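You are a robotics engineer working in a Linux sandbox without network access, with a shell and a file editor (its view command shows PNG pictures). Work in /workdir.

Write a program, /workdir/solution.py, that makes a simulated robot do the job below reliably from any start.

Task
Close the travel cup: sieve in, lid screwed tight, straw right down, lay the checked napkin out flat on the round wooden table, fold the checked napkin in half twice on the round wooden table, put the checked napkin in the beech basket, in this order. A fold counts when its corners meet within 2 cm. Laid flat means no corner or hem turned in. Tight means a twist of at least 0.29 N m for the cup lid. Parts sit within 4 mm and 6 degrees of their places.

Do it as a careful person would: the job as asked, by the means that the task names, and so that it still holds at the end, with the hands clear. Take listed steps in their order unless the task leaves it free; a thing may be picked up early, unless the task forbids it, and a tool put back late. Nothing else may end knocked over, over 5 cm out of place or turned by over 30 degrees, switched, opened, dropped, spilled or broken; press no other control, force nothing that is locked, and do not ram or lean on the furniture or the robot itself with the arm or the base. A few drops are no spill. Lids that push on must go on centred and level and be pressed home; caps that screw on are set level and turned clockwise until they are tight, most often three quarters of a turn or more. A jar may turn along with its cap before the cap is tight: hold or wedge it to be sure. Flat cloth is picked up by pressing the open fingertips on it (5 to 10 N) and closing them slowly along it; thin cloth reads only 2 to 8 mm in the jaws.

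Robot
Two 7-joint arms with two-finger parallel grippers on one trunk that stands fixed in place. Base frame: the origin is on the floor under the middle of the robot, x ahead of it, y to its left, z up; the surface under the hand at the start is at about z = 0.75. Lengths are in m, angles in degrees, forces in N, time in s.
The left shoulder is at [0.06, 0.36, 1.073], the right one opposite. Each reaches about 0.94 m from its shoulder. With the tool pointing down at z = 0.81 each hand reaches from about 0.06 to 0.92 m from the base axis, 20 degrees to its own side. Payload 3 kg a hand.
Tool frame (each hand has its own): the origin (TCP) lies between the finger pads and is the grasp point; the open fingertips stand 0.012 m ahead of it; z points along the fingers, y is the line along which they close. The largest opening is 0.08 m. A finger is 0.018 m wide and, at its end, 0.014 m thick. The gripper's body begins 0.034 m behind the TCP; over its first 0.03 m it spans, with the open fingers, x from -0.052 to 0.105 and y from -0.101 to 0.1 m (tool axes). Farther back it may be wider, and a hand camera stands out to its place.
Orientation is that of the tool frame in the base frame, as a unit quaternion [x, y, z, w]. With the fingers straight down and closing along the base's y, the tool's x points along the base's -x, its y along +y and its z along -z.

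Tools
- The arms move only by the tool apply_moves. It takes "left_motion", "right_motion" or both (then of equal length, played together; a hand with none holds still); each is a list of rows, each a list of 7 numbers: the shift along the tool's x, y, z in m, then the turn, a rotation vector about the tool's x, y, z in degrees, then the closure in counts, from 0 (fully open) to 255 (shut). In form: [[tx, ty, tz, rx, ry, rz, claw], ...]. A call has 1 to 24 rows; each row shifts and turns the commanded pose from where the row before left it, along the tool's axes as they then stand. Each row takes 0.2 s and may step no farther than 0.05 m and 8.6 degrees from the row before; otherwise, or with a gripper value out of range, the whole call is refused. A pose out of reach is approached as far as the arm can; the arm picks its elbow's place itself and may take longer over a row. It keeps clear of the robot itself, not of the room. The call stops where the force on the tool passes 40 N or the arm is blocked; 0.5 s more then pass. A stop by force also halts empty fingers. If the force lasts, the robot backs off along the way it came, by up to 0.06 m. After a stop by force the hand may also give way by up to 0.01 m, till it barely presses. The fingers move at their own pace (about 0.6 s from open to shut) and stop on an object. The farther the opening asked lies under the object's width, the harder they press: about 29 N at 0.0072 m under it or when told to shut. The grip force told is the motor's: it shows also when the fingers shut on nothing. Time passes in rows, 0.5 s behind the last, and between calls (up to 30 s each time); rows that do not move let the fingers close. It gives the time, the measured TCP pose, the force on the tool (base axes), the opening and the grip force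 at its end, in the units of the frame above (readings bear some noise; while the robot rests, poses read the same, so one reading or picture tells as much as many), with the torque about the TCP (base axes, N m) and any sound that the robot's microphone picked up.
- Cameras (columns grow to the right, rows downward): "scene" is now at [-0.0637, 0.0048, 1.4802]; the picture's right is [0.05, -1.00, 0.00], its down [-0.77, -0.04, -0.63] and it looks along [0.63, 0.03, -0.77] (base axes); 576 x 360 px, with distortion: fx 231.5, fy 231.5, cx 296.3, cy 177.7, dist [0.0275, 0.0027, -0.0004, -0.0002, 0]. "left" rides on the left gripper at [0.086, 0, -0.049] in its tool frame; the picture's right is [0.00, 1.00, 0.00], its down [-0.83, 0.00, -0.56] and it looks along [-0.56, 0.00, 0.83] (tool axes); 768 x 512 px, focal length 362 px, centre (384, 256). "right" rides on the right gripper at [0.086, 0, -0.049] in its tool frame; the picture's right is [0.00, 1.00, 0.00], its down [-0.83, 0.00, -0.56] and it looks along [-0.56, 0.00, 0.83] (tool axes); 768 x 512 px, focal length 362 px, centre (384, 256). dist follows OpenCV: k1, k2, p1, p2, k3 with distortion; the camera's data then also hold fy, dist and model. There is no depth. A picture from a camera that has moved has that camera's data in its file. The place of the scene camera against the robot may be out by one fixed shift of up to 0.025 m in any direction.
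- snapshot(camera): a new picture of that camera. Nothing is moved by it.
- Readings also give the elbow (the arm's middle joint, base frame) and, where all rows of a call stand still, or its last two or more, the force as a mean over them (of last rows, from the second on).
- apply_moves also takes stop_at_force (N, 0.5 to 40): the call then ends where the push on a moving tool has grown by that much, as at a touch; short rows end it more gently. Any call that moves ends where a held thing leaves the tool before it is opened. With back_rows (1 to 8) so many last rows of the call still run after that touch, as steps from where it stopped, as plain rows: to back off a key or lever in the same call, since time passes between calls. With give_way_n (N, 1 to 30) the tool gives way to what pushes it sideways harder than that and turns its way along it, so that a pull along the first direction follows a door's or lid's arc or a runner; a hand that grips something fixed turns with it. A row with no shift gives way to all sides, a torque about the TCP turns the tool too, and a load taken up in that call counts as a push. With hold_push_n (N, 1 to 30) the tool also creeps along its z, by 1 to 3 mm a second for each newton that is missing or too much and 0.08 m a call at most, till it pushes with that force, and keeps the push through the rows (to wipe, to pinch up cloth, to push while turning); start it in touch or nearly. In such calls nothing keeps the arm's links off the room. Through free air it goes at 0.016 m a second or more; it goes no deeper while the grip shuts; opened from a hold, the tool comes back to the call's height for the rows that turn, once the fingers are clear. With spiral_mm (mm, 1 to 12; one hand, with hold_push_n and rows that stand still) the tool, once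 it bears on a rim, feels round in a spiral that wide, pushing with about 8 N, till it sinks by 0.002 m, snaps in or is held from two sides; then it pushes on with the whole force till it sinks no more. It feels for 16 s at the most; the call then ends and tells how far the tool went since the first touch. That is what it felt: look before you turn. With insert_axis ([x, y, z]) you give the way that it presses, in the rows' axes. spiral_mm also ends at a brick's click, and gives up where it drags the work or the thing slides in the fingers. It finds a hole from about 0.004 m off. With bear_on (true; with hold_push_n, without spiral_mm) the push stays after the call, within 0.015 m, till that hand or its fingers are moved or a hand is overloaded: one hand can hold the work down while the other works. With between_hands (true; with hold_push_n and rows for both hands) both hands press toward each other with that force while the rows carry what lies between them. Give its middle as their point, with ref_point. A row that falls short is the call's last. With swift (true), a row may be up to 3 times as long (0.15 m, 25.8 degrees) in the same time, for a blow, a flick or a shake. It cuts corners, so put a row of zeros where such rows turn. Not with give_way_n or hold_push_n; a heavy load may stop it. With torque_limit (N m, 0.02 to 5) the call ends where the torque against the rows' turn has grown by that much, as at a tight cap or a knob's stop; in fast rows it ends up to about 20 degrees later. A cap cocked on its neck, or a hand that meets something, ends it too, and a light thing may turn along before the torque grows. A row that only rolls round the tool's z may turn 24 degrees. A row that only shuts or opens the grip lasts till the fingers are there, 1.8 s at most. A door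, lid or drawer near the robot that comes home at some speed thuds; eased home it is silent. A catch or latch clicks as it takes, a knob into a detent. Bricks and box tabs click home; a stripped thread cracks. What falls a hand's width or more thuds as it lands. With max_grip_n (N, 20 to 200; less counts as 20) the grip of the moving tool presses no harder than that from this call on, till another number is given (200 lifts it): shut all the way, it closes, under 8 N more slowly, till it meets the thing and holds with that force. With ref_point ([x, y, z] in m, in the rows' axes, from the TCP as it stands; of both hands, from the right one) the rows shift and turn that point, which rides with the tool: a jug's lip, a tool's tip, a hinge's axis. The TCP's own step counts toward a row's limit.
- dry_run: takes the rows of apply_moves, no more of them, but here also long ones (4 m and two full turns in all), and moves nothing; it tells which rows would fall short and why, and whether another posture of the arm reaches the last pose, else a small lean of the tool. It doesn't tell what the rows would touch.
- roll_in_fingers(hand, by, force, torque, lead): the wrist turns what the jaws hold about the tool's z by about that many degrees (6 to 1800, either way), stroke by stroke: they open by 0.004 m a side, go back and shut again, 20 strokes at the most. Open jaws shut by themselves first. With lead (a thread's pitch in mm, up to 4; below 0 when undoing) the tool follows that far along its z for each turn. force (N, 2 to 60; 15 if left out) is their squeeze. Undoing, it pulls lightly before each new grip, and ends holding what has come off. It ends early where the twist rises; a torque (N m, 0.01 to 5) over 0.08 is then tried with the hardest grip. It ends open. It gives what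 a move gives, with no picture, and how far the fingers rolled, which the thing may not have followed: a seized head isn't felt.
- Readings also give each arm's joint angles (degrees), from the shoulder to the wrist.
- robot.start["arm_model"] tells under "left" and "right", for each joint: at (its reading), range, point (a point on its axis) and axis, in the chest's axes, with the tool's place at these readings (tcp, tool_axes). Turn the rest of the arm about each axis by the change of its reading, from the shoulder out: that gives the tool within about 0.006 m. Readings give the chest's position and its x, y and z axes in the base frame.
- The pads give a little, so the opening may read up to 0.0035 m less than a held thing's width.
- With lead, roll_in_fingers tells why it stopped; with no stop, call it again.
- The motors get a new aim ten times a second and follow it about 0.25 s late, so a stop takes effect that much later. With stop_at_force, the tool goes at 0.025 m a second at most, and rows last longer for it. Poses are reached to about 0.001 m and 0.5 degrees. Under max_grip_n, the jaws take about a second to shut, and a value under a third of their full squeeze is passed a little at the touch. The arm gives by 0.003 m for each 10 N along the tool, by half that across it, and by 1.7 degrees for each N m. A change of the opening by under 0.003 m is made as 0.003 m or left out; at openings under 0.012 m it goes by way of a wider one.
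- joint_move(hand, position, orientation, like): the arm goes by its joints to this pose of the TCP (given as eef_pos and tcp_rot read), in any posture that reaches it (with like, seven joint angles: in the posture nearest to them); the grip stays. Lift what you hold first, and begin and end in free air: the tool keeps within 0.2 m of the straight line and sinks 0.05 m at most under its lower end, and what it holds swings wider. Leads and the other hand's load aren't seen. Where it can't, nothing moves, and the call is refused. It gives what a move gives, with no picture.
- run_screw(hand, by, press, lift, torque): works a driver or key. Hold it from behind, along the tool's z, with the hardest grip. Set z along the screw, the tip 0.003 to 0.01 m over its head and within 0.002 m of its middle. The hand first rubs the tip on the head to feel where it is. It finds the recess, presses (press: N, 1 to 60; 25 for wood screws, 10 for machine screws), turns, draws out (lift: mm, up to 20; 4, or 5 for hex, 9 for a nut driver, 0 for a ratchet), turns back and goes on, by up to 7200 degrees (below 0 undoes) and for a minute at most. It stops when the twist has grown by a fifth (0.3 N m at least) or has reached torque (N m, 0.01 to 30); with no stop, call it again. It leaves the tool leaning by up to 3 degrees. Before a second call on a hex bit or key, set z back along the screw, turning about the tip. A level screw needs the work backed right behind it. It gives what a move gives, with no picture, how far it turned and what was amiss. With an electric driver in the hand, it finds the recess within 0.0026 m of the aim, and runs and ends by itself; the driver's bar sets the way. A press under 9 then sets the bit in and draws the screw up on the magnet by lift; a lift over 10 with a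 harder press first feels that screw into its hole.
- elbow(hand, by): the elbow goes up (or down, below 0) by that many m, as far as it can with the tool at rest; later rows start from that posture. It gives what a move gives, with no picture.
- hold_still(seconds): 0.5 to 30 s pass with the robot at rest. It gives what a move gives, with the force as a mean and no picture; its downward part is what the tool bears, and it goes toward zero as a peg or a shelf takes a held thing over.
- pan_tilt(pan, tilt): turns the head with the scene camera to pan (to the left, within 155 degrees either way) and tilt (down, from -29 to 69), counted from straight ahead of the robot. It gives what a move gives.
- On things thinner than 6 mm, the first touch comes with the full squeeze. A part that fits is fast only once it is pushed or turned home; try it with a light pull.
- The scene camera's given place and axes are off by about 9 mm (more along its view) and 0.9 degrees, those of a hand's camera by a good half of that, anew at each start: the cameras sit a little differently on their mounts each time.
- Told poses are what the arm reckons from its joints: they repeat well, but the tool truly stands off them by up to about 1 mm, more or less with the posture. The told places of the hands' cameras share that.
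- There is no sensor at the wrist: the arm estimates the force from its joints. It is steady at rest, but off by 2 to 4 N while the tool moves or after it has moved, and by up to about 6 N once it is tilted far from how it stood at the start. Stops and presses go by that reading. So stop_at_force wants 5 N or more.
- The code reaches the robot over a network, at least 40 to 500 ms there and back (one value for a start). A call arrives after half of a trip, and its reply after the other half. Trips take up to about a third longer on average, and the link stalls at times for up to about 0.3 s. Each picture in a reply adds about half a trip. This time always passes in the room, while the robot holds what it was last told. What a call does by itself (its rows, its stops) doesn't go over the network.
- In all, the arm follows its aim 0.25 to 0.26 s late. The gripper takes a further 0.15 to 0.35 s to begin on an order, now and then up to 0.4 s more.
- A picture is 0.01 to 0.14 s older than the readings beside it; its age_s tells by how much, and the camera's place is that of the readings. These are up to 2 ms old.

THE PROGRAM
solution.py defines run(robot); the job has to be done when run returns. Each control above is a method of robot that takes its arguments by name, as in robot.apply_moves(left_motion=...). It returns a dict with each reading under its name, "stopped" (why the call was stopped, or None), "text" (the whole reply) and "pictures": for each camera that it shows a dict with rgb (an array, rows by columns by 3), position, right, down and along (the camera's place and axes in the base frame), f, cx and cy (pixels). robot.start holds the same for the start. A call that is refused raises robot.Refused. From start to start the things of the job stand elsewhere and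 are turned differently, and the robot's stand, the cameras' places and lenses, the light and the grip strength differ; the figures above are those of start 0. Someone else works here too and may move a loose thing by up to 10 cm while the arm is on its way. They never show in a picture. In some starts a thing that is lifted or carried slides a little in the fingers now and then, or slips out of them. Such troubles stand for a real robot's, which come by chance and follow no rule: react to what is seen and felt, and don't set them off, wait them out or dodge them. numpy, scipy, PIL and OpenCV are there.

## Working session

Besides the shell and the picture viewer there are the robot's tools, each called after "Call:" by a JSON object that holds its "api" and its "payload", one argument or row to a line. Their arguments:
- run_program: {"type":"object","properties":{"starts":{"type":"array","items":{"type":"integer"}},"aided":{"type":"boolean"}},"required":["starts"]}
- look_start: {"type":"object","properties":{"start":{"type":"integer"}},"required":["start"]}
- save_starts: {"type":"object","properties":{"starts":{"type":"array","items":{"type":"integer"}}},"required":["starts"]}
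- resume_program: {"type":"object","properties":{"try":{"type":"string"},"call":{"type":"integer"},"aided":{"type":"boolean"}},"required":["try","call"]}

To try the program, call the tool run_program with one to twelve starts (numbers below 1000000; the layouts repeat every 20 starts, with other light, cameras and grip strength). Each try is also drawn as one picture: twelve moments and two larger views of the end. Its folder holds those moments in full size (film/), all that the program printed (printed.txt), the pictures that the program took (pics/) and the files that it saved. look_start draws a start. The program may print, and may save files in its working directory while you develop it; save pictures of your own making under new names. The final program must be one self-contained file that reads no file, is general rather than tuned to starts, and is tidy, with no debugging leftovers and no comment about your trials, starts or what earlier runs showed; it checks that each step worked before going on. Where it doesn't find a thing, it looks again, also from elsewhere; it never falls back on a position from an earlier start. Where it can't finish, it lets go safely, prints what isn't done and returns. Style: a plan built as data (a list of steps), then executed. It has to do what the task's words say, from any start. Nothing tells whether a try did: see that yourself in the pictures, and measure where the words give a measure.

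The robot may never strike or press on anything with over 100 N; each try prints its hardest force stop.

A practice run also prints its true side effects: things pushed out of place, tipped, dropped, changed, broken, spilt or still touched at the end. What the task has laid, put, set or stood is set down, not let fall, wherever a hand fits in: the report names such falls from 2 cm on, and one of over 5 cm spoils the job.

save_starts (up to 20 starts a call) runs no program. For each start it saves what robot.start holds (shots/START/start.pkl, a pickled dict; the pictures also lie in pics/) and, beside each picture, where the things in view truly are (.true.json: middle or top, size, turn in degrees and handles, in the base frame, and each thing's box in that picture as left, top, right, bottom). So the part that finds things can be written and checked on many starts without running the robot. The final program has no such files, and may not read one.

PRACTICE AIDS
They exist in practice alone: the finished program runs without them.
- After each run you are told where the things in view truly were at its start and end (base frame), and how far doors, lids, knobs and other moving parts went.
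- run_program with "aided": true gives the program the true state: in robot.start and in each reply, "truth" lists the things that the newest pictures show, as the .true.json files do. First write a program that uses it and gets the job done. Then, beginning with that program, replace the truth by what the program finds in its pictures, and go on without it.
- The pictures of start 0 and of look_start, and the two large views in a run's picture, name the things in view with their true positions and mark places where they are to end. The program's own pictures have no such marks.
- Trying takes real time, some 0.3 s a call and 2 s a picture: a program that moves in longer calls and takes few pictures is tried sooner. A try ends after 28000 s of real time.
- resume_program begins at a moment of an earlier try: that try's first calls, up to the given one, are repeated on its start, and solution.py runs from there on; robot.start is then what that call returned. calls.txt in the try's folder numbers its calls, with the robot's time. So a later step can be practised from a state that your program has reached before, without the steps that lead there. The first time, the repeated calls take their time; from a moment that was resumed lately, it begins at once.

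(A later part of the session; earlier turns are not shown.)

```bash
cd /workdir; cat src/a_head.py src/d_napkin.py src/y_plan.py src/z_practice.py
```

```text
"""Close the travel cup, then flatten, fold and stow the checked napkin.

Lengths are in metres, angles in degrees, forces in newtons, places in the base frame.
"""
import itertools
import re
from collections import Counter, namedtuple
from contextlib import suppress
from functools import partial

import cv2
import numpy as np
from scipy import ndimage
from scipy.optimize import differential_evolution, least_squares
from scipy.sparse import coo_matrix
from scipy.sparse.csgraph import connected_components
from scipy.spatial.transform import Rotation

TABLE = 0.75
UP = np.array([0.0, 0.0, 1.0])
HANDS = ("left", "right")
SIDE = {"left": 1, "right": -1}


class Failed(Exception):
    """A step did not come out as it should."""


# ---------------------------------------------------------------- geometry

def unit(azimuth):
    return np.array([np.cos(np.radians(azimuth)), np.sin(np.radians(azimuth)), 0.0])


def heading(vector):
    return np.degrees(np.arctan2(vector[1], vector[0]))


def wrap(angle, middle=0.0, period=360.0):
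    return (angle - middle + period / 2) % period - period / 2 + middle


def at(point, z=0.0):
    """The point at another height."""
    return np.array([point[0], point[1], z])


def length(vector):
    return np.linalg.norm(vector, axis=-1)


def normed(vector):
    return vector / np.maximum(length(vector), 1e-12)[..., None]


def box_distance(beyond):
    """The signed distance from a box, given how far a point lies beyond its faces along each axis."""
    return length(np.maximum(beyond, 0)) + np.minimum(beyond.max(-1), 0)


def circles(*rings, count=48):
    """Points on level circles about the z axis, each given as (radius, height)."""
    return np.array([radius * unit(a) + z * UP for radius, z in rings for a in np.arange(count) * 360 / count])


def rectangle(long, wide, rounding):
    """Points on the corners of a level, rounded rectangle."""
    arc = circles((rounding, 0.0), count=16)
    shifts = [(x * (long / 2 - rounding), y * (wide / 2 - rounding), 0) for x in (-1, 1) for y in (-1, 1)]
    return np.vstack([arc + shift for shift in shifts])


def placed(points, pose):
    """The points of a body at a pose: a shift and a rotation vector in degrees."""
    return Rotation.from_rotvec(pose[3:], degrees=True).apply(points) + pose[:3]


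def hull(points, flat, count):
    """Evenly spread points and outward normals of the convex outline of `flat`, the 2-d image of `points`."""
    order = cv2.convexHull(flat.astype(np.float32), returnPoints=False)[:, 0]
    order = np.r_[order, order[0]]
    sides = np.diff(flat[order], axis=0)
    run = np.r_[0, np.cumsum(length(sides))]
    marks = (np.arange(count) + 0.5) / count * run[-1]
    normals = normed(sides[np.searchsorted(run, marks) - 1] @ [[0, -1], [1, 0]])
    return np.stack([np.interp(marks, run, column) for column in points[order].T], 1), normals


# ---------------------------------------------------------------- the napkin

NAPKIN = 0.33
CHECK = NAPKIN / 10
STRIPE = 0.0112

Corner = namedtuple("Corner", "tip inward white_hems doubt")
# A place on the outline, the way out there, and how far the top layer ends short of it.
Hem = namedtuple("Hem", "place outward short")


def band(inside, white_hem):
    """Whether the checks are green this far inside a hem of that kind."""
    return inside % CHECK > STRIPE if white_hem else inside % CHECK < CHECK - STRIPE


class Napkin:
    """The napkin as one view shows it: its outline at height z, counter-clockwise in 1 mm steps."""

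    def __init__(self, view, near, others=(), z=TABLE + 0.001, colour=pale):
        self.view, self.z = view, z
        ground = grid(at(near, z), 0.35, 0.001)
        pixels = view.pixels(ground)
        free = view.shows(pixels, others).astype(np.uint8)
        checks = cv2.morphologyEx(free & (view.read(green, pixels) > 0.035), cv2.MORPH_OPEN, np.ones((3, 3)))
        if checks.sum() < 1500:
            raise Failed("the napkin is not in view")
        away, tone = cv2.distanceTransform(1 - checks, cv2.DIST_L2, 5), view.read(colour, pixels)
        wood = np.median(tone[(free > 0) & (away > 18) & (away < 40)])
        cloth = ndimage.binary_fill_holes((free > 0) & (away < 17) & (tone > wood + 0.035))
        labels, count = ndimage.label(cv2.morphologyEx(cloth.astype(np.uint8), cv2.MORPH_OPEN, np.ones((2, 2))))
        cloth = labels == 1 + np.argmax(ndimage.sum(checks, labels, range(1, count + 1)))
        rim = max(cv2.findContours(cloth.astype(np.uint8), cv2.RETR_EXTERNAL, cv2.CHAIN_APPROX_NONE)[0], key=len)
        rim = ndimage.gaussian_filter1d(ground[rim[:, 0, 1], rim[:, 0, 0]], 1.0, axis=0, mode="wrap")
        run = np.r_[0, np.cumsum(length(np.diff(rim, axis=0)))]
        self.outline = np.stack([np.interp(np.arange(0, run[-1], 0.001), run, column) for column in rim.T], 1)
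        self.normals = np.cross(normed(np.roll(self.outline, -6, 0) - np.roll(self.outline, 6, 0)), UP)
        self.area, self.middle = cloth.sum() * 1e-6, ground[cloth].mean(0)
        self.whole = view.shows(view.pixels(self.middle + 1.03 * (self.outline - self.middle))).all()
        self.green_level = 0.45 * np.median(view.read(green, pixels)[cloth & (checks > 0)])
        labels, count = ndimage.label(ndimage.binary_erosion(cloth & self.is_green(ground), iterations=2))
        sizes = np.bincount(labels.ravel())[1:]
        self.checks = int(np.sum((sizes > 130) & (sizes < 650)))

    def is_green(self, points):
        return self.view.read(green, self.view.pixels(points)) > self.green_level

    def corners(self):
        """The napkin's own corners that lie open: square, sharp, and with the checks running along their hems."""
        outline, found = self.outline, []
        ahead, behind = np.roll(outline, -15, 0) - outline, np.roll(outline, 15, 0) - outline
        angles = (heading(behind.T) - heading(ahead.T)) % 360
        for i in np.nonzero((angles == ndimage.minimum_filter1d(angles, 31, mode="wrap")) & (angles < 130))[0]:
            hems = [outline[(i + way * np.arange(4, 26)) % len(outline)] for way in (1, -1)]
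            ways = [np.linalg.svd(hem - hem.mean(0))[2][0] for hem in hems]
            ways = [way * np.sign(way @ (hem.mean(0) - outline[i])) for way, hem in zip(ways, hems)]
            back = np.linalg.lstsq(np.stack([ways[0], -ways[1]], 1), hems[1].mean(0) - hems[0].mean(0), rcond=None)[0]
            tip = hems[0].mean(0) + back[0] * ways[0]
            s, t = np.meshgrid(*[np.arange(0.003, 0.029, 0.001)] * 2)
            seen = self.is_green(tip + s[..., None] * ways[0] + t[..., None] * ways[1])
            wrong, white = min((np.mean(seen != (band(s, a) & band(t, b))), a + b) for a in (0, 1) for b in (0, 1))
            doubt = wrong + abs(ways[0] @ ways[1] - 0.08) / 2 + 30 * length(outline - tip).min()
            found.append(Corner(tip, heading(ways[0] + ways[1]), white, doubt))
        return sorted(found, key=lambda corner: corner.doubt)

    def has_white_hem(self, outward):
        """Whether the hem that faces this way is the white one, rather than the hem opposite."""
        shares = [self.is_green(self.outline[self.normals @ way > 0.9] - 0.005 * way).mean() for way in (outward, -outward)]
        return shares[0] < shares[1]

    def seam(self, point, along, across, from_white, checks=2, middle=0.0):
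        """How far along from a point, near `middle`, the pattern starts anew as at a white hem or as at a green one.

        The stripes are read over so many checks' length round the point, on a band that runs across from it.
        """
        s, t = np.meshgrid(np.arange(-0.5, 0.5, 0.01) * checks * CHECK, np.arange(0.003, 0.029, 0.001))
        pixels = self.view.pixels(point + s[..., None] * along + t[..., None] * across)
        tone = np.ma.masked_array(self.view.read(green, pixels), ~self.view.shows(pixels))
        pallor = (tone.mean(1, keepdims=True) - tone).filled(0)
        stripe = np.angle(np.sum(pallor * np.exp(2j * np.pi * s / CHECK))) / (2 * np.pi) * CHECK
        return wrap(stripe + (-0.5 if from_white else 0.5) * STRIPE, middle, CHECK)

    def top_corner(self, tip, inward, white_hems):
        """The corner of the top layer near a corner of the outline, and how well the checks there bear it out.

        `inward` holds the azimuths that lead in from the layer's two hems, `white_hems` the kinds of these.
        """
        s, t = np.meshgrid(np.arange(-0.004, 0.125, 0.001), np.arange(-0.008, 0.09, 0.001), indexing="ij")
        u, v = s[:70, :70] - s.min(), t[:70, :70] - t.min()
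        fade = np.exp(-np.hypot(u, v) / 0.04)
        checks = np.float32(((band(u, white_hems[0]) & band(v, white_hems[1])) - 0.5) * fade / fade.sum())
        best = (-np.inf, None, 0.0)
        for skews in itertools.product((-6, 0, 6), repeat=2):
            points = tip + s[..., None] * unit(inward[0] + skews[0]) + t[..., None] * unit(inward[1] + skews[1])
            agree = 0.5 + 2 * cv2.matchTemplate(np.float32(self.is_green(points) - 0.5), checks, cv2.TM_CCORR)
            worth = agree - 3.5 * s[:len(agree), :1]
            cell = np.unravel_index(worth.argmax(), worth.shape)
            best = max(best, (worth[cell], points[cell], agree[cell]), key=lambda found: found[0])
        return best[1:]

    def hems(self, tip, inward, white_hems):
        """How the layers meet at the two hems next to a corner of the outline."""
        top, support = self.top_corner(tip, inward, white_hems)
        if support < 0.7:
            raise Failed("the top layer's corner is not to be seen")
        ways = [unit(azimuth) for azimuth in inward]
        places = [self.edge(top + 0.02 * way + 0.016 * other, -way) for way, other in (ways, ways[::-1])]
        return [Hem(place, -way, (top - place) @ way) for place, way in zip(places, ways)]

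    def edge(self, point, outward, band=0.008):
        """The outline's farthest place from `point` in a direction."""
        offsets = self.outline - point
        near = (np.abs(offsets @ np.cross(UP, outward)) < band) & (offsets @ outward > 0)
        if not near.any():
            raise Failed("the napkin does not lie where it should")
        return at(point + np.percentile(offsets[near] @ outward, 75) * outward, self.z)

    def tip(self, near, outward, within=0.04):
        """The outline's outermost point near a place, or None where it cannot be seen."""
        points = self.outline[length((self.outline - near)[:, :2]) < within]
        if not len(points):
            return None
        tip = points[(points @ outward).argmax()]
        clear = self.view.shows(self.view.pixels(tip + circles((0.004, 0.0), count=8))).all()
        return tip if clear and length((tip - near)[:2]) < within - 0.003 else None

    def quad(self, azimuth):
        """Where the four sides meet: far left, far right, near right and near left, looking along the azimuth."""
        box = cv2.minAreaRect((self.outline[:, :2] * 1000).astype(np.float32))
        forward, lines = wrap(box[2], azimuth, 90), []
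        for side in range(4):
            outward, along = unit(forward + 90 - 90 * side), unit(forward - 90 * side)
            out, run = self.outline @ outward, self.outline @ along
            keep = (self.normals @ outward > 0.85) & (out > out.max() - 0.04)
            if keep.sum() < 40:
                raise Failed("the napkin has no straight sides")
            slope, offset = np.polyfit(run[keep], out[keep], 1)
            lines.append(np.r_[(outward - slope * along)[:2], offset])
        pairs = np.array([[lines[side], lines[(side + 1) % 4]] for side in range(4)])
        return np.array([at(np.linalg.solve(pair[:, :2], pair[:, 2]), self.z) for pair in pairs])



# ---------------------------------------------------------------- the plan

# A step that `spoils` may undo the one before it when it fails; the plan then goes back as far as is needed.
Step = namedtuple("Step", "name do check let_go tries spoils", defaults=(False,))


def make_plan(scene, cup, napkin):
    return [
        Step("find the things", scene.survey, scene.is_known, lambda: None, 3),
        Step("put the sieve in", partial(cup.seat, "sieve"), partial(cup.is_seated, "sieve"), cup.let_go, 6),
        Step("set the lid on", partial(cup.seat, "lid"), partial(cup.is_seated, "lid"), cup.let_go, 6),
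        Step("screw the lid tight", cup.screw_lid, cup.is_lid_tight, cup.let_go, 5),
        Step("put the straw right down", cup.insert_straw, cup.is_straw_down, cup.let_go, 6),
        Step("lay the napkin out flat", napkin.flatten, napkin.is_flat, napkin.let_go, 6),
        Step("fold the napkin once", napkin.fold_once, napkin.is_folded_once, napkin.let_go, 3, True),
        Step("fold the napkin twice", napkin.fold_twice, napkin.is_folded_twice, napkin.let_go, 3, True),
        Step("put the napkin in the basket", napkin.stow, napkin.is_stowed, napkin.let_go, 3),
    ]


def execute(plan, troubles):
    """Work through the plan; returns the names of the steps that are not done."""
    def still_holds(step):
        with suppress(*troubles):
            return step.check()

    failures, index = Counter(), 0
    while index < len(plan):
        step = plan[index]
        try:
            step.do()
            if not step.check():
                raise Failed("it does not look right")
            index += 1
        except troubles as trouble:
            print(f"Could not {step.name}: {trouble}")
            with suppress(*troubles):
                step.let_go()
            failures[step.name] += 1
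            if failures[step.name] == step.tries:
                break
            while plan[index].spoils and not still_holds(plan[index - 1]):
                index -= 1
    return [step.name for step in plan[index:]]


def run(robot):
    arms = Arms(robot)
    scene = Scene(arms)
    undone = execute(make_plan(scene, CupWork(arms, scene), NapkinWork(arms, scene)), (Failed, robot.Refused))
    print("Not done: " + "; ".join(undone) if undone else "The job is done.")

# ================= practice only =================
import json, pickle, sys, traceback, builtins, time, os
IDS={0.5548: 0, 0.4359: 1, 0.5278: 2, 0.5493: 3, 0.6294: 4, 0.6533: 5, 0.5137: 6, 0.5022: 7, 0.591: 8, 0.509: 9, 0.5123: 10, 0.4705: 11, 0.6115: 12, 0.5555: 13, 0.5399: 14, 0.5135: 15, 0.5473: 16, 0.5563: 17, 0.5921: 18, 0.606: 19}
SHIFT={**dict.fromkeys((0,2,3,6,8,14,16),(0,0)),1:(.05,.1),7:(.05,.1),4:(0,.05),11:(0,.05),5:(.05,-.05),**dict.fromkeys((9,12,13,17,18,19),(.05,.05)),10:(-.1,.1),15:(.1,0)}
def log(*a):
    with open('log.txt','a') as f: builtins.print(*a,file=f)
def say(*a): log('SAY',*a)
def mm(v): return str(np.round(np.array(v,float)*1000).astype(int).tolist()).replace(' ','')
def spread(T): return int(round(1000*max(np.linalg.norm(a-c) for a in T for c in T)))
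class Spy:
    def __init__(s,robot,sid,calls=0):
        s.r=robot; s.start=robot.start; s.Refused=robot.Refused; s.n=calls; s.O=np.r_[SHIFT[sid],0]; s.things={}; s.last=robot.start; s.T=None; s.cup=True
    def where(s):
        return '<'.join([f.name for f in traceback.extract_stack()[::-1] if f.name not in('where','call','snapshot','feel','follow','press','move','go','each','view','view_from','<dictcomp>','carry','do','check','execute','<listcomp>','<lambda>','run','practise','<module>')][:3])
    def snapshot(s,camera):
        r=s.r.snapshot(camera=camera); s.n+=1; w=s.where()
        for x in r.get('truth',[]): s.things[x['name'].split()[-1]]=x
        x=next((x for x in r.get('truth',[]) if x['name']=='checked napkin'),None)
        if x: s.T=np.array(x['own_corners'])-s.O
        cupwork=[f"{k}{mm(np.array(y['centre'])-s.O)}"+(f"t{y['tilt']}" if y['tilt'] else '') for y in r.get('truth',[]) if (k:=y['name'].split()[-1]) in('cup','sieve','lid','straw')] if s.cup else []
        log(f'#{s.n} PIC {camera} {w}',*(cupwork if s.cup else (mm(s.T),x['lies_open'],x['top_z']) if x else ()))
        with open('snaps.jsonl','a') as f: f.write(json.dumps(dict(cam=camera,tag=w,call=s.n,truth=r.get('truth',[]),t=s.last['time'],pos=list(map(float,r['pictures'][camera]['position'])),**{k:s.last[k] for k in s.last if k.endswith(('eef_pos','tcp_rot','width'))}),default=lambda a:np.array(a).tolist())+'\n')
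        return r
    def __getattr__(s,name):
        def call(**k):
            L=s.last=getattr(s.r,name)(**k); s.n+=1
            out=[f"{h[0]}{mm(L[h+'_eef_pos']-s.O)} F{np.round(L[h+'_force']).astype(int).tolist()} T{L[h+'_ft_torque'][2]} w{L[h+'_width']} g{L[h+'_grasp_force']:.0f} q{np.round(L[h+'_joint angles']).astype(int).tolist()}".replace(', ',',') for h in HANDS if h+'_motion' in k or k.get('hand')==h]
            extra=[l[:200] for l in L['text'].split('\n') if not l.startswith(('left_','right_','left joints','right joints','time','chest','head','truth','stop'))]
            log(f"#{s.n} t{L['time']:.0f} {s.where()}",*out,(L['stopped'] or '').split('; the commanded')[0][:160],*extra)
            return L
        return call
def report(spy,name):
    T=spy.T; x=spy.things.get('napkin')
    if T is None: return
    if 'flat' in name: say('FLAT',x['lies_open'],mm(T.mean(0)[:2]))
    if 'once' in name or 'first' in name: say('F1',mm([(T[3]-T[0])[:2],(T[2]-T[1])[:2]]))
    if 'twice' in name or 'second' in name or 'basket' in name: say('IN' if 'basket' in name else 'F2',spread(T),mm(T-T[3])[1:-9],x['top_z'],mm(T[3][:2]))
def practise(robot,tweak=None,resume=None,lenient=True,skip=()):
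    """tweak(plan,spy,arms,scene,cup,napkin,sid) -> plan; resume: state file"""
    global print
    st=pickle.load(open(resume,'rb')) if resume else None
    sid=st['sid'] if st else IDS.get(robot.start['left_eef_pos'][0],0)
    spy=Spy(robot,sid,st['n'] if st else 0); arms=Arms(spy); scene=Scene(arms); napkin=NapkinWork(arms,scene); cup=CupWork(arms,scene); print=say
    if st:
        arms.aim=st['aim']; scene.__dict__.update(st['scene']); napkin.__dict__.update(st['napkin']); cup.__dict__.update(st['cup'])
    plan=[s for s in make_plan(scene,cup,napkin) if not any(k in s.name for k in skip)]
    if tweak: plan=tweak(plan,spy,arms,scene,cup,napkin,sid)
    keep=lambda o:{k:v for k,v in o.__dict__.items() if k not in('arms','scene','seen') and not k.isupper() and not callable(v)}
    def wrapped(step):
        cloth='napkin' in step.name; key=next((k for k in('sieve','tight','lid','straw','flat','once','twice','first','second','even','basket') if k in step.name),step.name.split()[0])
        def do():
            pickle.dump(dict(sid=sid,n=spy.n,aim=arms.aim,scene=keep(scene),napkin=keep(napkin),cup=keep(cup)),open(f"state_{key}_{spy.n}.pkl",'wb')); log('STEP',step.name,spy.n); spy.cup=not cloth
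            try: step.do()
            except Failed: log(traceback.format_exc(-4)); raise
        def check():
            ok=step.check(); report(spy,step.name)
            if key=='tight': say('twist',round(cup.twist,2))
            if not ok and cloth and lenient: say('CHECK SAYS NO')
            return ok or (cloth and lenient)
        return step._replace(do=do,check=check,tries=(1 if cloth else 3) if lenient else step.tries)
    hems=Napkin.hems
    def spied(self,*a):
        h=hems(self,*a); log('HEMS',mm([x.short for x in h]),round(float(self.top_corner(*a)[1]),2)); return h
    Napkin.hems=spied
    say(sid)
    for part in ([[s for s in plan if ('napkin' in s.name)==c] for c in(False,True)] if lenient else [plan]):
        try: say('undone',len(execute([wrapped(s) for s in part],(Failed,robot.Refused))),'t',round(spy.last['time'])); cup.park_left()
        except Exception as e: log(traceback.format_exc()); say('CRASH',repr(e)[:100])
```

```bash
cd /workdir; cat src/g_cup.py src/f_scene.py
```

```text
# ---------------------------------------------------------------- the cup's steps

# How far under its top a part is gripped, the opening before and the width after, the force, and the azimuth liked.
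Grip = namedtuple("Grip", "depth opening width force azimuth")
GRIPS = {"sieve": Grip(-0.003, 0.07, 0.045, 20, 320), "lid": Grip(0.005, OPEN, 0.060, 200, 335),
         "straw": Grip(0.019, 0.04, 0.0074, 20, 270)}
SEATED = {"sieve": TRAY_FLOOR + 0.135, "lid": TRAY_FLOOR + 0.142, "straw": TRAY_FLOOR + 0.194}
CUP_WIDTH, CUP_WAIST, THREAD_PITCH = 0.052, TRAY_FLOOR + 0.064, 0.004
TIGHT = 0.5  # N m; what the task asks and the readings' error on top


class CupWork:
    """Puts the cup together with the right hand; the left one holds it against the turning and watches the straw."""

    def __init__(self, arms, scene):
        self.arms, self.scene = arms, scene
        self.held, self.taken_from, self.side, self.twist = None, None, None, 0.0

    # -- picking up

    def grasp(self, name):
        """The waypoint for gripping a part that keeps the hand clearest of the other things."""
        grip, obstacles = GRIPS[name], self.scene.obstacles(name, *(["block"] if name == "straw" else []))
        place = self.scene.place(name) - grip.depth * UP

        best = (-np.inf, None)
        for lean, azimuth in itertools.product((0, -12, 12), range(105, 380, 5)):
            pose = reaching("right", place + 0.05 * UP, azimuth, spare=0.004, lean=lean * unit(azimuth))
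            pose.update(to=place, jaws=grip.opening)
            room = min(clearance(obstacles, dict(pose, to=place + z * UP)) for z in np.arange(0, 0.2, 0.025))
            worth = min(room, 0.008) - 1e-5 * abs(azimuth - grip.azimuth) - 3e-4 * abs(lean)
            best = max(best, (worth, pose), key=lambda pair: pair[0])
        return best[1]

    def search(self, name):
        """Look for a part from farther off and from other sides."""
        for distance, azimuth, lean in ((0.30, 190, 0), (0.34, 280, 0), (0.45, 160, 20)):
            view = self.scene.view_from("right", looking_at(self.scene.place(name), distance, azimuth, lean))
            if self.scene.refind([view], name, 0.16):
                return
        raise Failed(f"the {name} is not to be seen standing")

    def hover(self, name):
        """Bring the open right hand over a part and see just where it stands."""
        scene = self.scene
        for _ in range(4):
            before = scene.place(name)
            view = scene.view_from("right", dict(self.grasp(name), z=max(0.96, before[2] + 0.04)))
            if not scene.refind([view], name):
                self.search(name)
            elif length(scene.place(name) - before) < 0.012:
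                for other in {"sieve", "lid", scene.in_cup[-1]} - {name, *scene.in_cup[:-1]}:
                    scene.refind([view], other, needed=0.85)
                return
        raise Failed(f"the {name} does not stay in one place")

    def expect(self, name):
        """Make sure that a part still stands where it was last seen."""
        view, place = self.scene.view("right"), self.scene.place(name)
        if name == "straw" and not view.shows(view.pixels(place)):
            found = trace([view], "straw shaft", place)
        else:
            found = find([view], name, place, 0.01, place[2])
        if found.support[0] < 0.5 or length((found.pose[:3] - place)[:2]) > 0.006:
            raise Failed(f"the {name} has moved")

    def holds(self, name):
        return abs(self.arms.width("right") - GRIPS[name].width) < 0.003

    def pick(self, name):
        arms = self.arms
        self.hover(name)
        grasp = self.grasp(name)
        self.scene.travel("right", dict(grasp, z=self.scene.place(name)[2] + 0.025), dict(rows=2))
        self.expect(name)
        arms.go("right", grasp, dict(rows=2), stop_at_force=7)
        self.expect(name)
        arms.go("right", dict(jaws=0), max_grip_n=GRIPS[name].force)
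        if not self.holds(name):
            raise Failed(f"the {name} does not sit right in the jaws")
        self.held, self.taken_from = name, grasp
        self.carry(dict(by=0.045 * UP), step=0.015)

    def carry(self, *way, **options):
        self.arms.go("right", *way, dict(rows=2), **options)
        if not self.holds(self.held):
            raise Failed(f"the {self.held} has slipped out")

    def lower(self, z, force=7):
        """Lower the right hand gently toward a height; returns whether it touched on the way."""
        stop = self.arms.feel({"right": [dict(z=z)]}, step=0.01, stop_at_force=force)
        if not self.holds(self.held):
            raise Failed(f"the {self.held} has slipped out")
        return bool(stop)

    def release(self):
        self.arms.go("right", dict(jaws=GRIPS[self.held].opening))
        self.held = None
        self.arms.go("right", dict(z=max(0.97, self.arms.aim["right"][2] + 0.06)), dict(rows=2))

    # -- the sieve and the lid

    def seat(self, name):
        """Set a part on top of the cup."""
        arms, scene, base = self.arms, self.scene, self.scene.in_cup[-1]
        self.pick(name)
        aside = -0.06 * unit(self.taken_from["azimuth"])
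        height, touches = 1.0, 0
        for _ in range(6):
            self.carry(dict(z=height), dict(to=at(scene.place(base) + aside, height)))
            view = scene.view("right")
            part, support = trace([view], name, arms.place("right") + GRIPS[name].depth * UP, 1.5)
            if support[0] < 0.55:
                break
            if length(part[3:5]) > 3.5:
                self.carry(dict(lean=arms.aim["right"][4:6] + (part[4], -part[3])))
                continue
            if not scene.refind([view], base, 0.15):
                height = 1.1
                continue
            hang = arms.place("right") - part[:3] + 0.0012 * (touches > 0) * unit(120 * touches)
            seat, height, touches = at(scene.place(base), SEATED[name]) + hang, 1.0, touches + 1
            self.carry(dict(to=seat + 0.06 * UP), dict(to=seat + 0.036 * UP))
            if self.lower(seat[2] - 0.012) and arms.place("right")[2] < seat[2] + 0.007:
                scene.poses[name][:3] = seat - hang
                return self.release()
        raise Failed(f"the {name} does not go onto the cup")

    def is_seated(self, name):
        scene = self.scene
        if not scene.refind([view := scene.view("right")], name):
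            return False
        found = trace([view], name, scene.place(name), 1.5)
        if length(found.pose[3:5]) > 5 or length((found.pose[:3] - scene.place("cup"))[:2]) > 0.008:
            return False
        scene.in_cup.append(name)
        return True

    def from_side(self, back, z=CUP_WAIST):
        """The waypoint of the left hand, lying level and facing the cup, that far back from it."""
        return dict(to=at(self.scene.place("cup") - back * unit(self.side), z), azimuth=self.side,
                    lean=90 * unit(self.side))

    def side_door(self):
        """The waypoint by which the left hand gets into and out of lying level."""
        return dict(to=at(self.scene.place("cup") + (-0.14, 0.26, 0), 1.0), azimuth=60, lean=85 * unit(60), jaws=OPEN)

    def hold_cup(self):
        """Take the cup by its waist with the left hand, while the right one watches it from above."""
        arms, obstacles = self.arms, self.scene.obstacles("tray", *self.scene.in_cup)
        self.hover("lid")
        entering, room = self.side is None, {}
        for self.side in (-10, -25, -40, -55):
            room[self.side] = min(0.01, *(clearance(obstacles, self.from_side(back)) for back in (0, 0.04, 0.08)))
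        self.side = max(room, key=room.get)
        arms.go("right", dict(to=at(self.scene.place("lid"), 0.96), azimuth=self.side + 360))
        arms.go("left", *[self.side_door()] * entering, self.from_side(0.15, 0.9))
        for back, options in ((0.11, {}), (0.06, {}), (0.0, dict(stop_at_force=7))):
            self.expect("lid")
            arms.go("left", self.from_side(back), **options)
        self.expect("lid")
        arms.go("left", dict(jaws=0), max_grip_n=200)
        if abs(arms.width("left") - CUP_WIDTH) > 0.004:
            raise Failed("the cup does not sit right in the jaws")
        self.scene.refind([self.scene.view("right")], "lid", 0.02)

    def leave_cup(self):
        """Open the left hand and draw it back to where it sees the lid's spout."""
        if self.side is not None and self.arms.place("left")[2] < 0.88:
            self.arms.go("left", dict(jaws=OPEN))
            self.arms.go("left", dict(by=-0.08 * unit(self.side)), step=0.012)
            self.arms.go("left", dict(by=-0.06 * unit(self.side), z=0.935))

    def park_left(self):
        if self.side is not None:
            self.arms.go("left", dict(self.side_door(), z=1.02), PARK["left"])
            self.side = None

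    def tighten(self):
        """Turn on by small steps and take the twist from both hands at rest; returns whether it is enough."""
        for _ in range(7):
            self.arms.feel({"right": [dict(turn=-0.7), dict(rows=3)]})
            self.twist = abs(self.arms.state["right_ft_torque"][2] - self.arms.state["left_ft_torque"][2]) / 2
            if self.twist >= TIGHT:
                return True
        return False

    def screw_lid(self):
        arms, stroke, self.twist = self.arms, 60, 0.0
        self.hold_cup()
        place, drop = self.scene.place("lid") - GRIPS["lid"].depth * UP, THREAD_PITCH * stroke / 360 * UP
        for turned in range(10):
            arms.go("right", dict(azimuth=self.side + 390, lean=LEVEL, jaws=OPEN))
            arms.go("right", dict(to=place - min(turned, 4) * drop))
            arms.go("right", dict(jaws=0), max_grip_n=200)
            stop = arms.feel({"right": [dict(turn=-stroke, by=-drop)]}, turn=3, torque_limit=0.4)
            tight = stop and self.tighten()
            arms.go("right", dict(jaws=OPEN))
            if tight:
                break
        arms.go("right", dict(z=0.98))
        self.leave_cup()
        self.scene.poses["lid"][2] = SEATED["lid"] - 0.003

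    def is_lid_tight(self):
        return self.twist >= TIGHT and self.scene.refind([self.scene.view("right")], "lid")

    # -- the straw

    def straw_tip(self, near):
        """Where the held straw's tip is, from both cameras, each set right by how it sees the lid."""
        scene, views = self.scene, {hand: self.scene.view(hand) for hand in HANDS}
        before = scene.place("lid")
        if not scene.refind([views["right"]], "lid"):
            raise Failed("the cup is not to be seen")
        if length(scene.place("lid") - before) > 0.012:
            return None
        for view in views.values():
            view.position = view.position + scene.place("lid") - trace([view], "lid", scene.place("lid")).pose[:3]
        places = np.vstack([grid(near + z * UP, 0.03, 0.0015) for z in np.arange(-0.014, 0.009, 0.002)])
        tip = straw_end(views.values(), places, normed(self.arms.place("right") - places))
        found = fit(views.values(), SHAPES["straw tip"], np.r_[tip, 0, 0, 0], [0.003, 0.003, 0.003, 1, 1, 0])
        if found.support.min() < 0.5:
            raise Failed("the straw's tip is not to be seen")
        return found.pose[:3]

    def aim_straw(self, hang, gap):
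        """Bring the straw upright with its tip that far over the spout; returns the way from the tip to the hand."""
        arms = self.arms
        for corrections in range(6):
            spout = self.scene.place("lid") + (LID_HEIGHT - LID_SKIRT) * UP
            if not corrections or tip is None:
                arms.move({"left": [self.from_side(0.14, 0.935), dict(rows=2)],
                           "right": [dict(to=spout + gap * UP + hang), dict(rows=2)]})
            tip = self.straw_tip(arms.place("right") - hang)
            if tip is None:
                continue
            hang, miss = arms.place("right") - tip, at(self.scene.place("lid"), spout[2] + gap) - tip
            if length(hang[:2]) > 0.007:
                self.carry(dict(lean=arms.aim["right"][4:6] + np.degrees(hang[:2] / hang[2]), by=miss - at(hang)))
                hang = length(hang) * UP
            elif length(miss[:2]) > 0.0007 + 0.0002 * corrections:
                self.carry(dict(by=miss))
            else:
                return hang
        raise Failed("the straw cannot be brought over the spout")

    def insert_straw(self):
        arms, scene, gap = self.arms, self.scene, 0.024
        self.pick("straw")
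        hang, away = (STRAW_LENGTH - GRIPS["straw"].depth) * UP, at(scene.place("straw") - scene.place("lid"))
        spout = scene.place("lid")[2] + LID_HEIGHT - LID_SKIRT
        self.carry(dict(to=at(scene.place("lid") + 0.07 * normed(away), spout + gap) + hang), step=0.025)
        for _ in range(4):
            hang = self.aim_straw(hang, gap)
            bottom = SEATED["straw"] - STRAW_LENGTH + hang[2]
            if not self.lower(spout - 0.012 + hang[2], 5):
                self.expect("lid")
                if self.lower(bottom - 0.012, 8) and arms.place("right")[2] < bottom + 0.006:
                    scene.poses["straw"][:3] = at(scene.place("lid"), SEATED["straw"])
                    return self.release()
            self.carry(dict(z=spout + gap + hang[2]), step=0.015)
        raise Failed("the straw does not go down")

    def is_straw_down(self):
        found = find([self.scene.view("right")], "straw", self.scene.place("lid"), 0.03, SEATED["straw"])
        if found.support[0] < 0.6 or length((found.pose[:3] - self.scene.place("lid"))[:2]) > 0.005:
            return False
        self.scene.in_cup.append("straw")
        self.park_left()
        return True

    def let_go(self):
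        """Put a held part back where it came from and clear the hands."""
        arms, high = self.arms, 1.1 if self.held == "straw" else 1.0
        if self.held and self.holds(self.held):
            home = dict(self.taken_from, jaws=0)
            arms.go("right", dict(z=high), dict(home, to=at(home["to"], high)), dict(home, by=0.05 * UP))
            arms.feel({"right": [dict(home, by=-0.003 * UP)]}, stop_at_force=7)
        self.held = None
        arms.feel({"right": [dict(jaws=OPEN), dict(rows=3), dict(z=max(arms.aim["right"][2], 0.98))]})
        self.leave_cup()

# ---------------------------------------------------------------- the scene

class Scene:
    """What the robot knows of the things on the table, and how it gets about between them and looks at them."""

    def __init__(self, arms):
        self.arms = arms
        self.mounts = {hand: np.zeros(6) for hand in HANDS}
        self.poses = {}
        self.in_cup = ["cup"]
        self.napkin_place = None

    def place(self, name):
        return self.poses[name][:3].copy()

    def view(self, hand):
        picture = self.arms.robot.snapshot(camera=hand)["pictures"][hand]
        return View(picture, self.mounts[hand], self.arms.bodies(hand)[-4:])

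    def view_from(self, hand, waypoint):
        self.travel(hand, within_reach(hand, waypoint), dict(rows=2))
        return self.view(hand)

    def bodies(self):
        """The rigid things as convex bodies."""
        solids = {"cup": circles((0.031, 0.02), (0.028, -CUP_HEIGHT), count=18),
                  "sieve": circles((0.027, 0.0), (0.027, -SIEVE_HEIGHT), count=18),
                  "lid": circles((0.008, LID_HEIGHT - LID_SKIRT), (0.031, 0.0), (0.031, -LID_SKIRT), count=18),
                  "straw": circles((0.004, 0.0), (0.004, -STRAW_LENGTH), count=4),
                  "block": circles((0.018, 0.0), (0.018, -0.04), count=8),
                  "tray": SHAPES["tray"].points * [1.01, 1.01, 1],
                  "basket": SHAPES["basket"].points * [1.015, 1.015, 1]}
        return {name: placed(solid, self.poses[name]) for name, solid in solids.items() if name in self.poses}

    def obstacles(self, *but):
        """Points spread over the rigid things, leaving out those named."""
        points = [np.array([[0.0, 0.0, -1.0]])]
        for name, body in self.bodies().items():
            if name in TURNS and name not in but:
                rim = body[body[:, 2] > body[:, 2].max() - 0.001]
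                points.append(hull(rim, rim[:, :2], 80)[0])
            elif name not in but:
                ring = len(body) // (3 if name == "lid" else 2)
                levels = int(np.ptp(body[:, 2]) / 0.012) + 2
                top, bottom = body[-2 * ring:-ring], body[-ring:]
                points += [body, *np.linspace(top, bottom, levels), *np.linspace(top, top.mean(0), 3)]
        return np.vstack(points)

    def free(self, points, overhang=0.0):
        """How far the points of the table's top lie from the tray, the basket and the table's edge."""
        gaps = [TABLE_RADIUS - 0.012 + overhang - length((points - self.place("table"))[..., :2])]
        for name in ("tray", "basket"):
            pose, half = self.poses[name], SHAPES[name].points[:, :2].max(0)
            beyond = np.abs((points - pose[:3]) @ np.stack([unit(pose[5]), unit(pose[5] + 90)], 1)) - half + 0.01
            gaps.append(box_distance(beyond) - 0.01)
        return np.min(gaps, 0)

    def travel(self, hand, waypoint, *then, **options):
        """Take an empty hand to a waypoint: up as far as the things in the way ask, across, and down."""
        arms = self.arms
        other = arms.bodies(HANDS[hand == "left"]).reshape(-1, 3)
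        points, start = np.vstack([self.obstacles(), other]), arms.aim[hand]
        goal = arms.waypoint(arms.advanced(hand, start, waypoint))
        for height in (0.84, 0.90, 0.98, 1.05):
            way = [dict(z=max(start[2], height)), dict(goal, z=max(goal["to"][2], height))]
            across = [aim for aim in arms.paths({hand: way}, 0.02, 5)[hand] if aim[2] > min(way[0]["z"], way[1]["z"]) - 1e-6]
            if min(clearance(points, arms.waypoint(aim)) for aim in across) > 0.02:
                break
        arms.go(hand, *way, goal, *then, **options)

    def first_glance(self):
        """Rough places of the cup and the napkin from the head's camera."""
        for attempt, pan in enumerate((None, 0, -30, 30)):
            if attempt:
                self.arms.move({hand: [dict(PARK[hand], to=(0.4, 0.5 * SIDE[hand], 1.15))] for hand in HANDS})
                self.arms.state = self.arms.robot.pan_tilt(pan=pan, tilt=50)
            view = View(self.arms.robot.snapshot(camera="scene")["pictures"]["scene"])
            cup, napkin = blob(view, teal, 0.06, TABLE + 0.06), blob(view, green, 0.05, TABLE + 0.015)
            if cup is not None and napkin is not None:
                return cup, napkin
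        raise Failed("the cup or the napkin is not to be seen")

    def calibrated_views(self, hand, sights):
        """Look from all these places and learn from the pictures how the hand's camera sits."""
        self.mounts[hand] = np.zeros(6)
        views = [self.view_from(hand, dict(sight, jaws=OPEN)) for sight in sights]
        pads = self.arms.place(hand) + PAD_PLACES @ self.arms.axes(hand).T
        self.mounts[hand], features = calibrate(views[::-1], pads)
        if features < 100:
            raise Failed(f"the {hand} camera finds too little to go by")
        return [View(view.picture, self.mounts[hand], view.fingers) for view in views]

    def survey(self):
        cup, napkin = self.first_glance()
        cup, napkin, between = at(cup, TABLE + 0.05), at(napkin, TABLE), at(0.7 * cup + 0.3 * napkin, TABLE + 0.04)
        self.napkin_place, self.poses = napkin, {}
        self.travel("left", PARK["left"])
        views = self.calibrated_views("right", [
            looking_at(between, 0.32, 120), looking_at(cup, 0.31, 190, -15), looking_at(between, 0.36, 200, 20),
            looking_at(cup, 0.32, 270), looking_at(between, 0.33, 345, -10), looking_at(napkin, 0.36, 300),
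            looking_at(napkin + (0.05, -0.08, 0), 0.42, 180, 24)])
        self.travel("right", PARK["right"])
        self.calibrated_views("left", [
            looking_at(cup, 0.33, 170, 0), looking_at(cup, 0.31, 125, -25), looking_at(cup, 0.32, 90, -10),
            looking_at(cup, 0.38, 55, -15), looking_at(cup + (0, 0.06, 0), 0.33, 10, -5)])
        self.travel("left", PARK["left"])
        for name in STANDING:
            found = find(views, name, *((napkin, 0.5) if name in ("basket", "table") else (cup, 0.2)))
            if found.support.max() >= 0.55:
                self.note(name, found.pose)

    def is_known(self):
        return all(name in self.poses for name in STANDING)

    def note(self, name, pose):
        """Record where a thing is, and with it whatever it holds or is held by."""
        self.poses[name] = pose
        if name in self.in_cup:
            for part in self.in_cup:
                self.poses[part][:2] = pose[:2]
        elif name == "straw":
            self.poses["block"] = np.r_[at(pose, TRAY_FLOOR + 0.04), 0, 0, 0]

    def refind(self, views, name, reach=0.12, needed=0.55):
        """Bring a thing's pose up to date; returns whether the views show it."""
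        found = find(views, name, self.place(name), reach, self.place(name)[2])
        if found.support.min() >= needed:
            self.note(name, found.pose)
        return found.support.min() >= needed

    def watch(self, view, name):
        """Look for a thing anew if the view shows its place and it no longer stands there."""
        pose, shape = self.poses[name], SHAPES[name]
        if view.shows(view.pixels(placed(shape.points, pose))).mean() > 0.6:
            if fit([view], shape, pose, [0.001, 0.001, 0, 0, 0, 0.3], (3, 2)).support[0] < 0.4:
                self.refind([view], name, needed=0.8)
```

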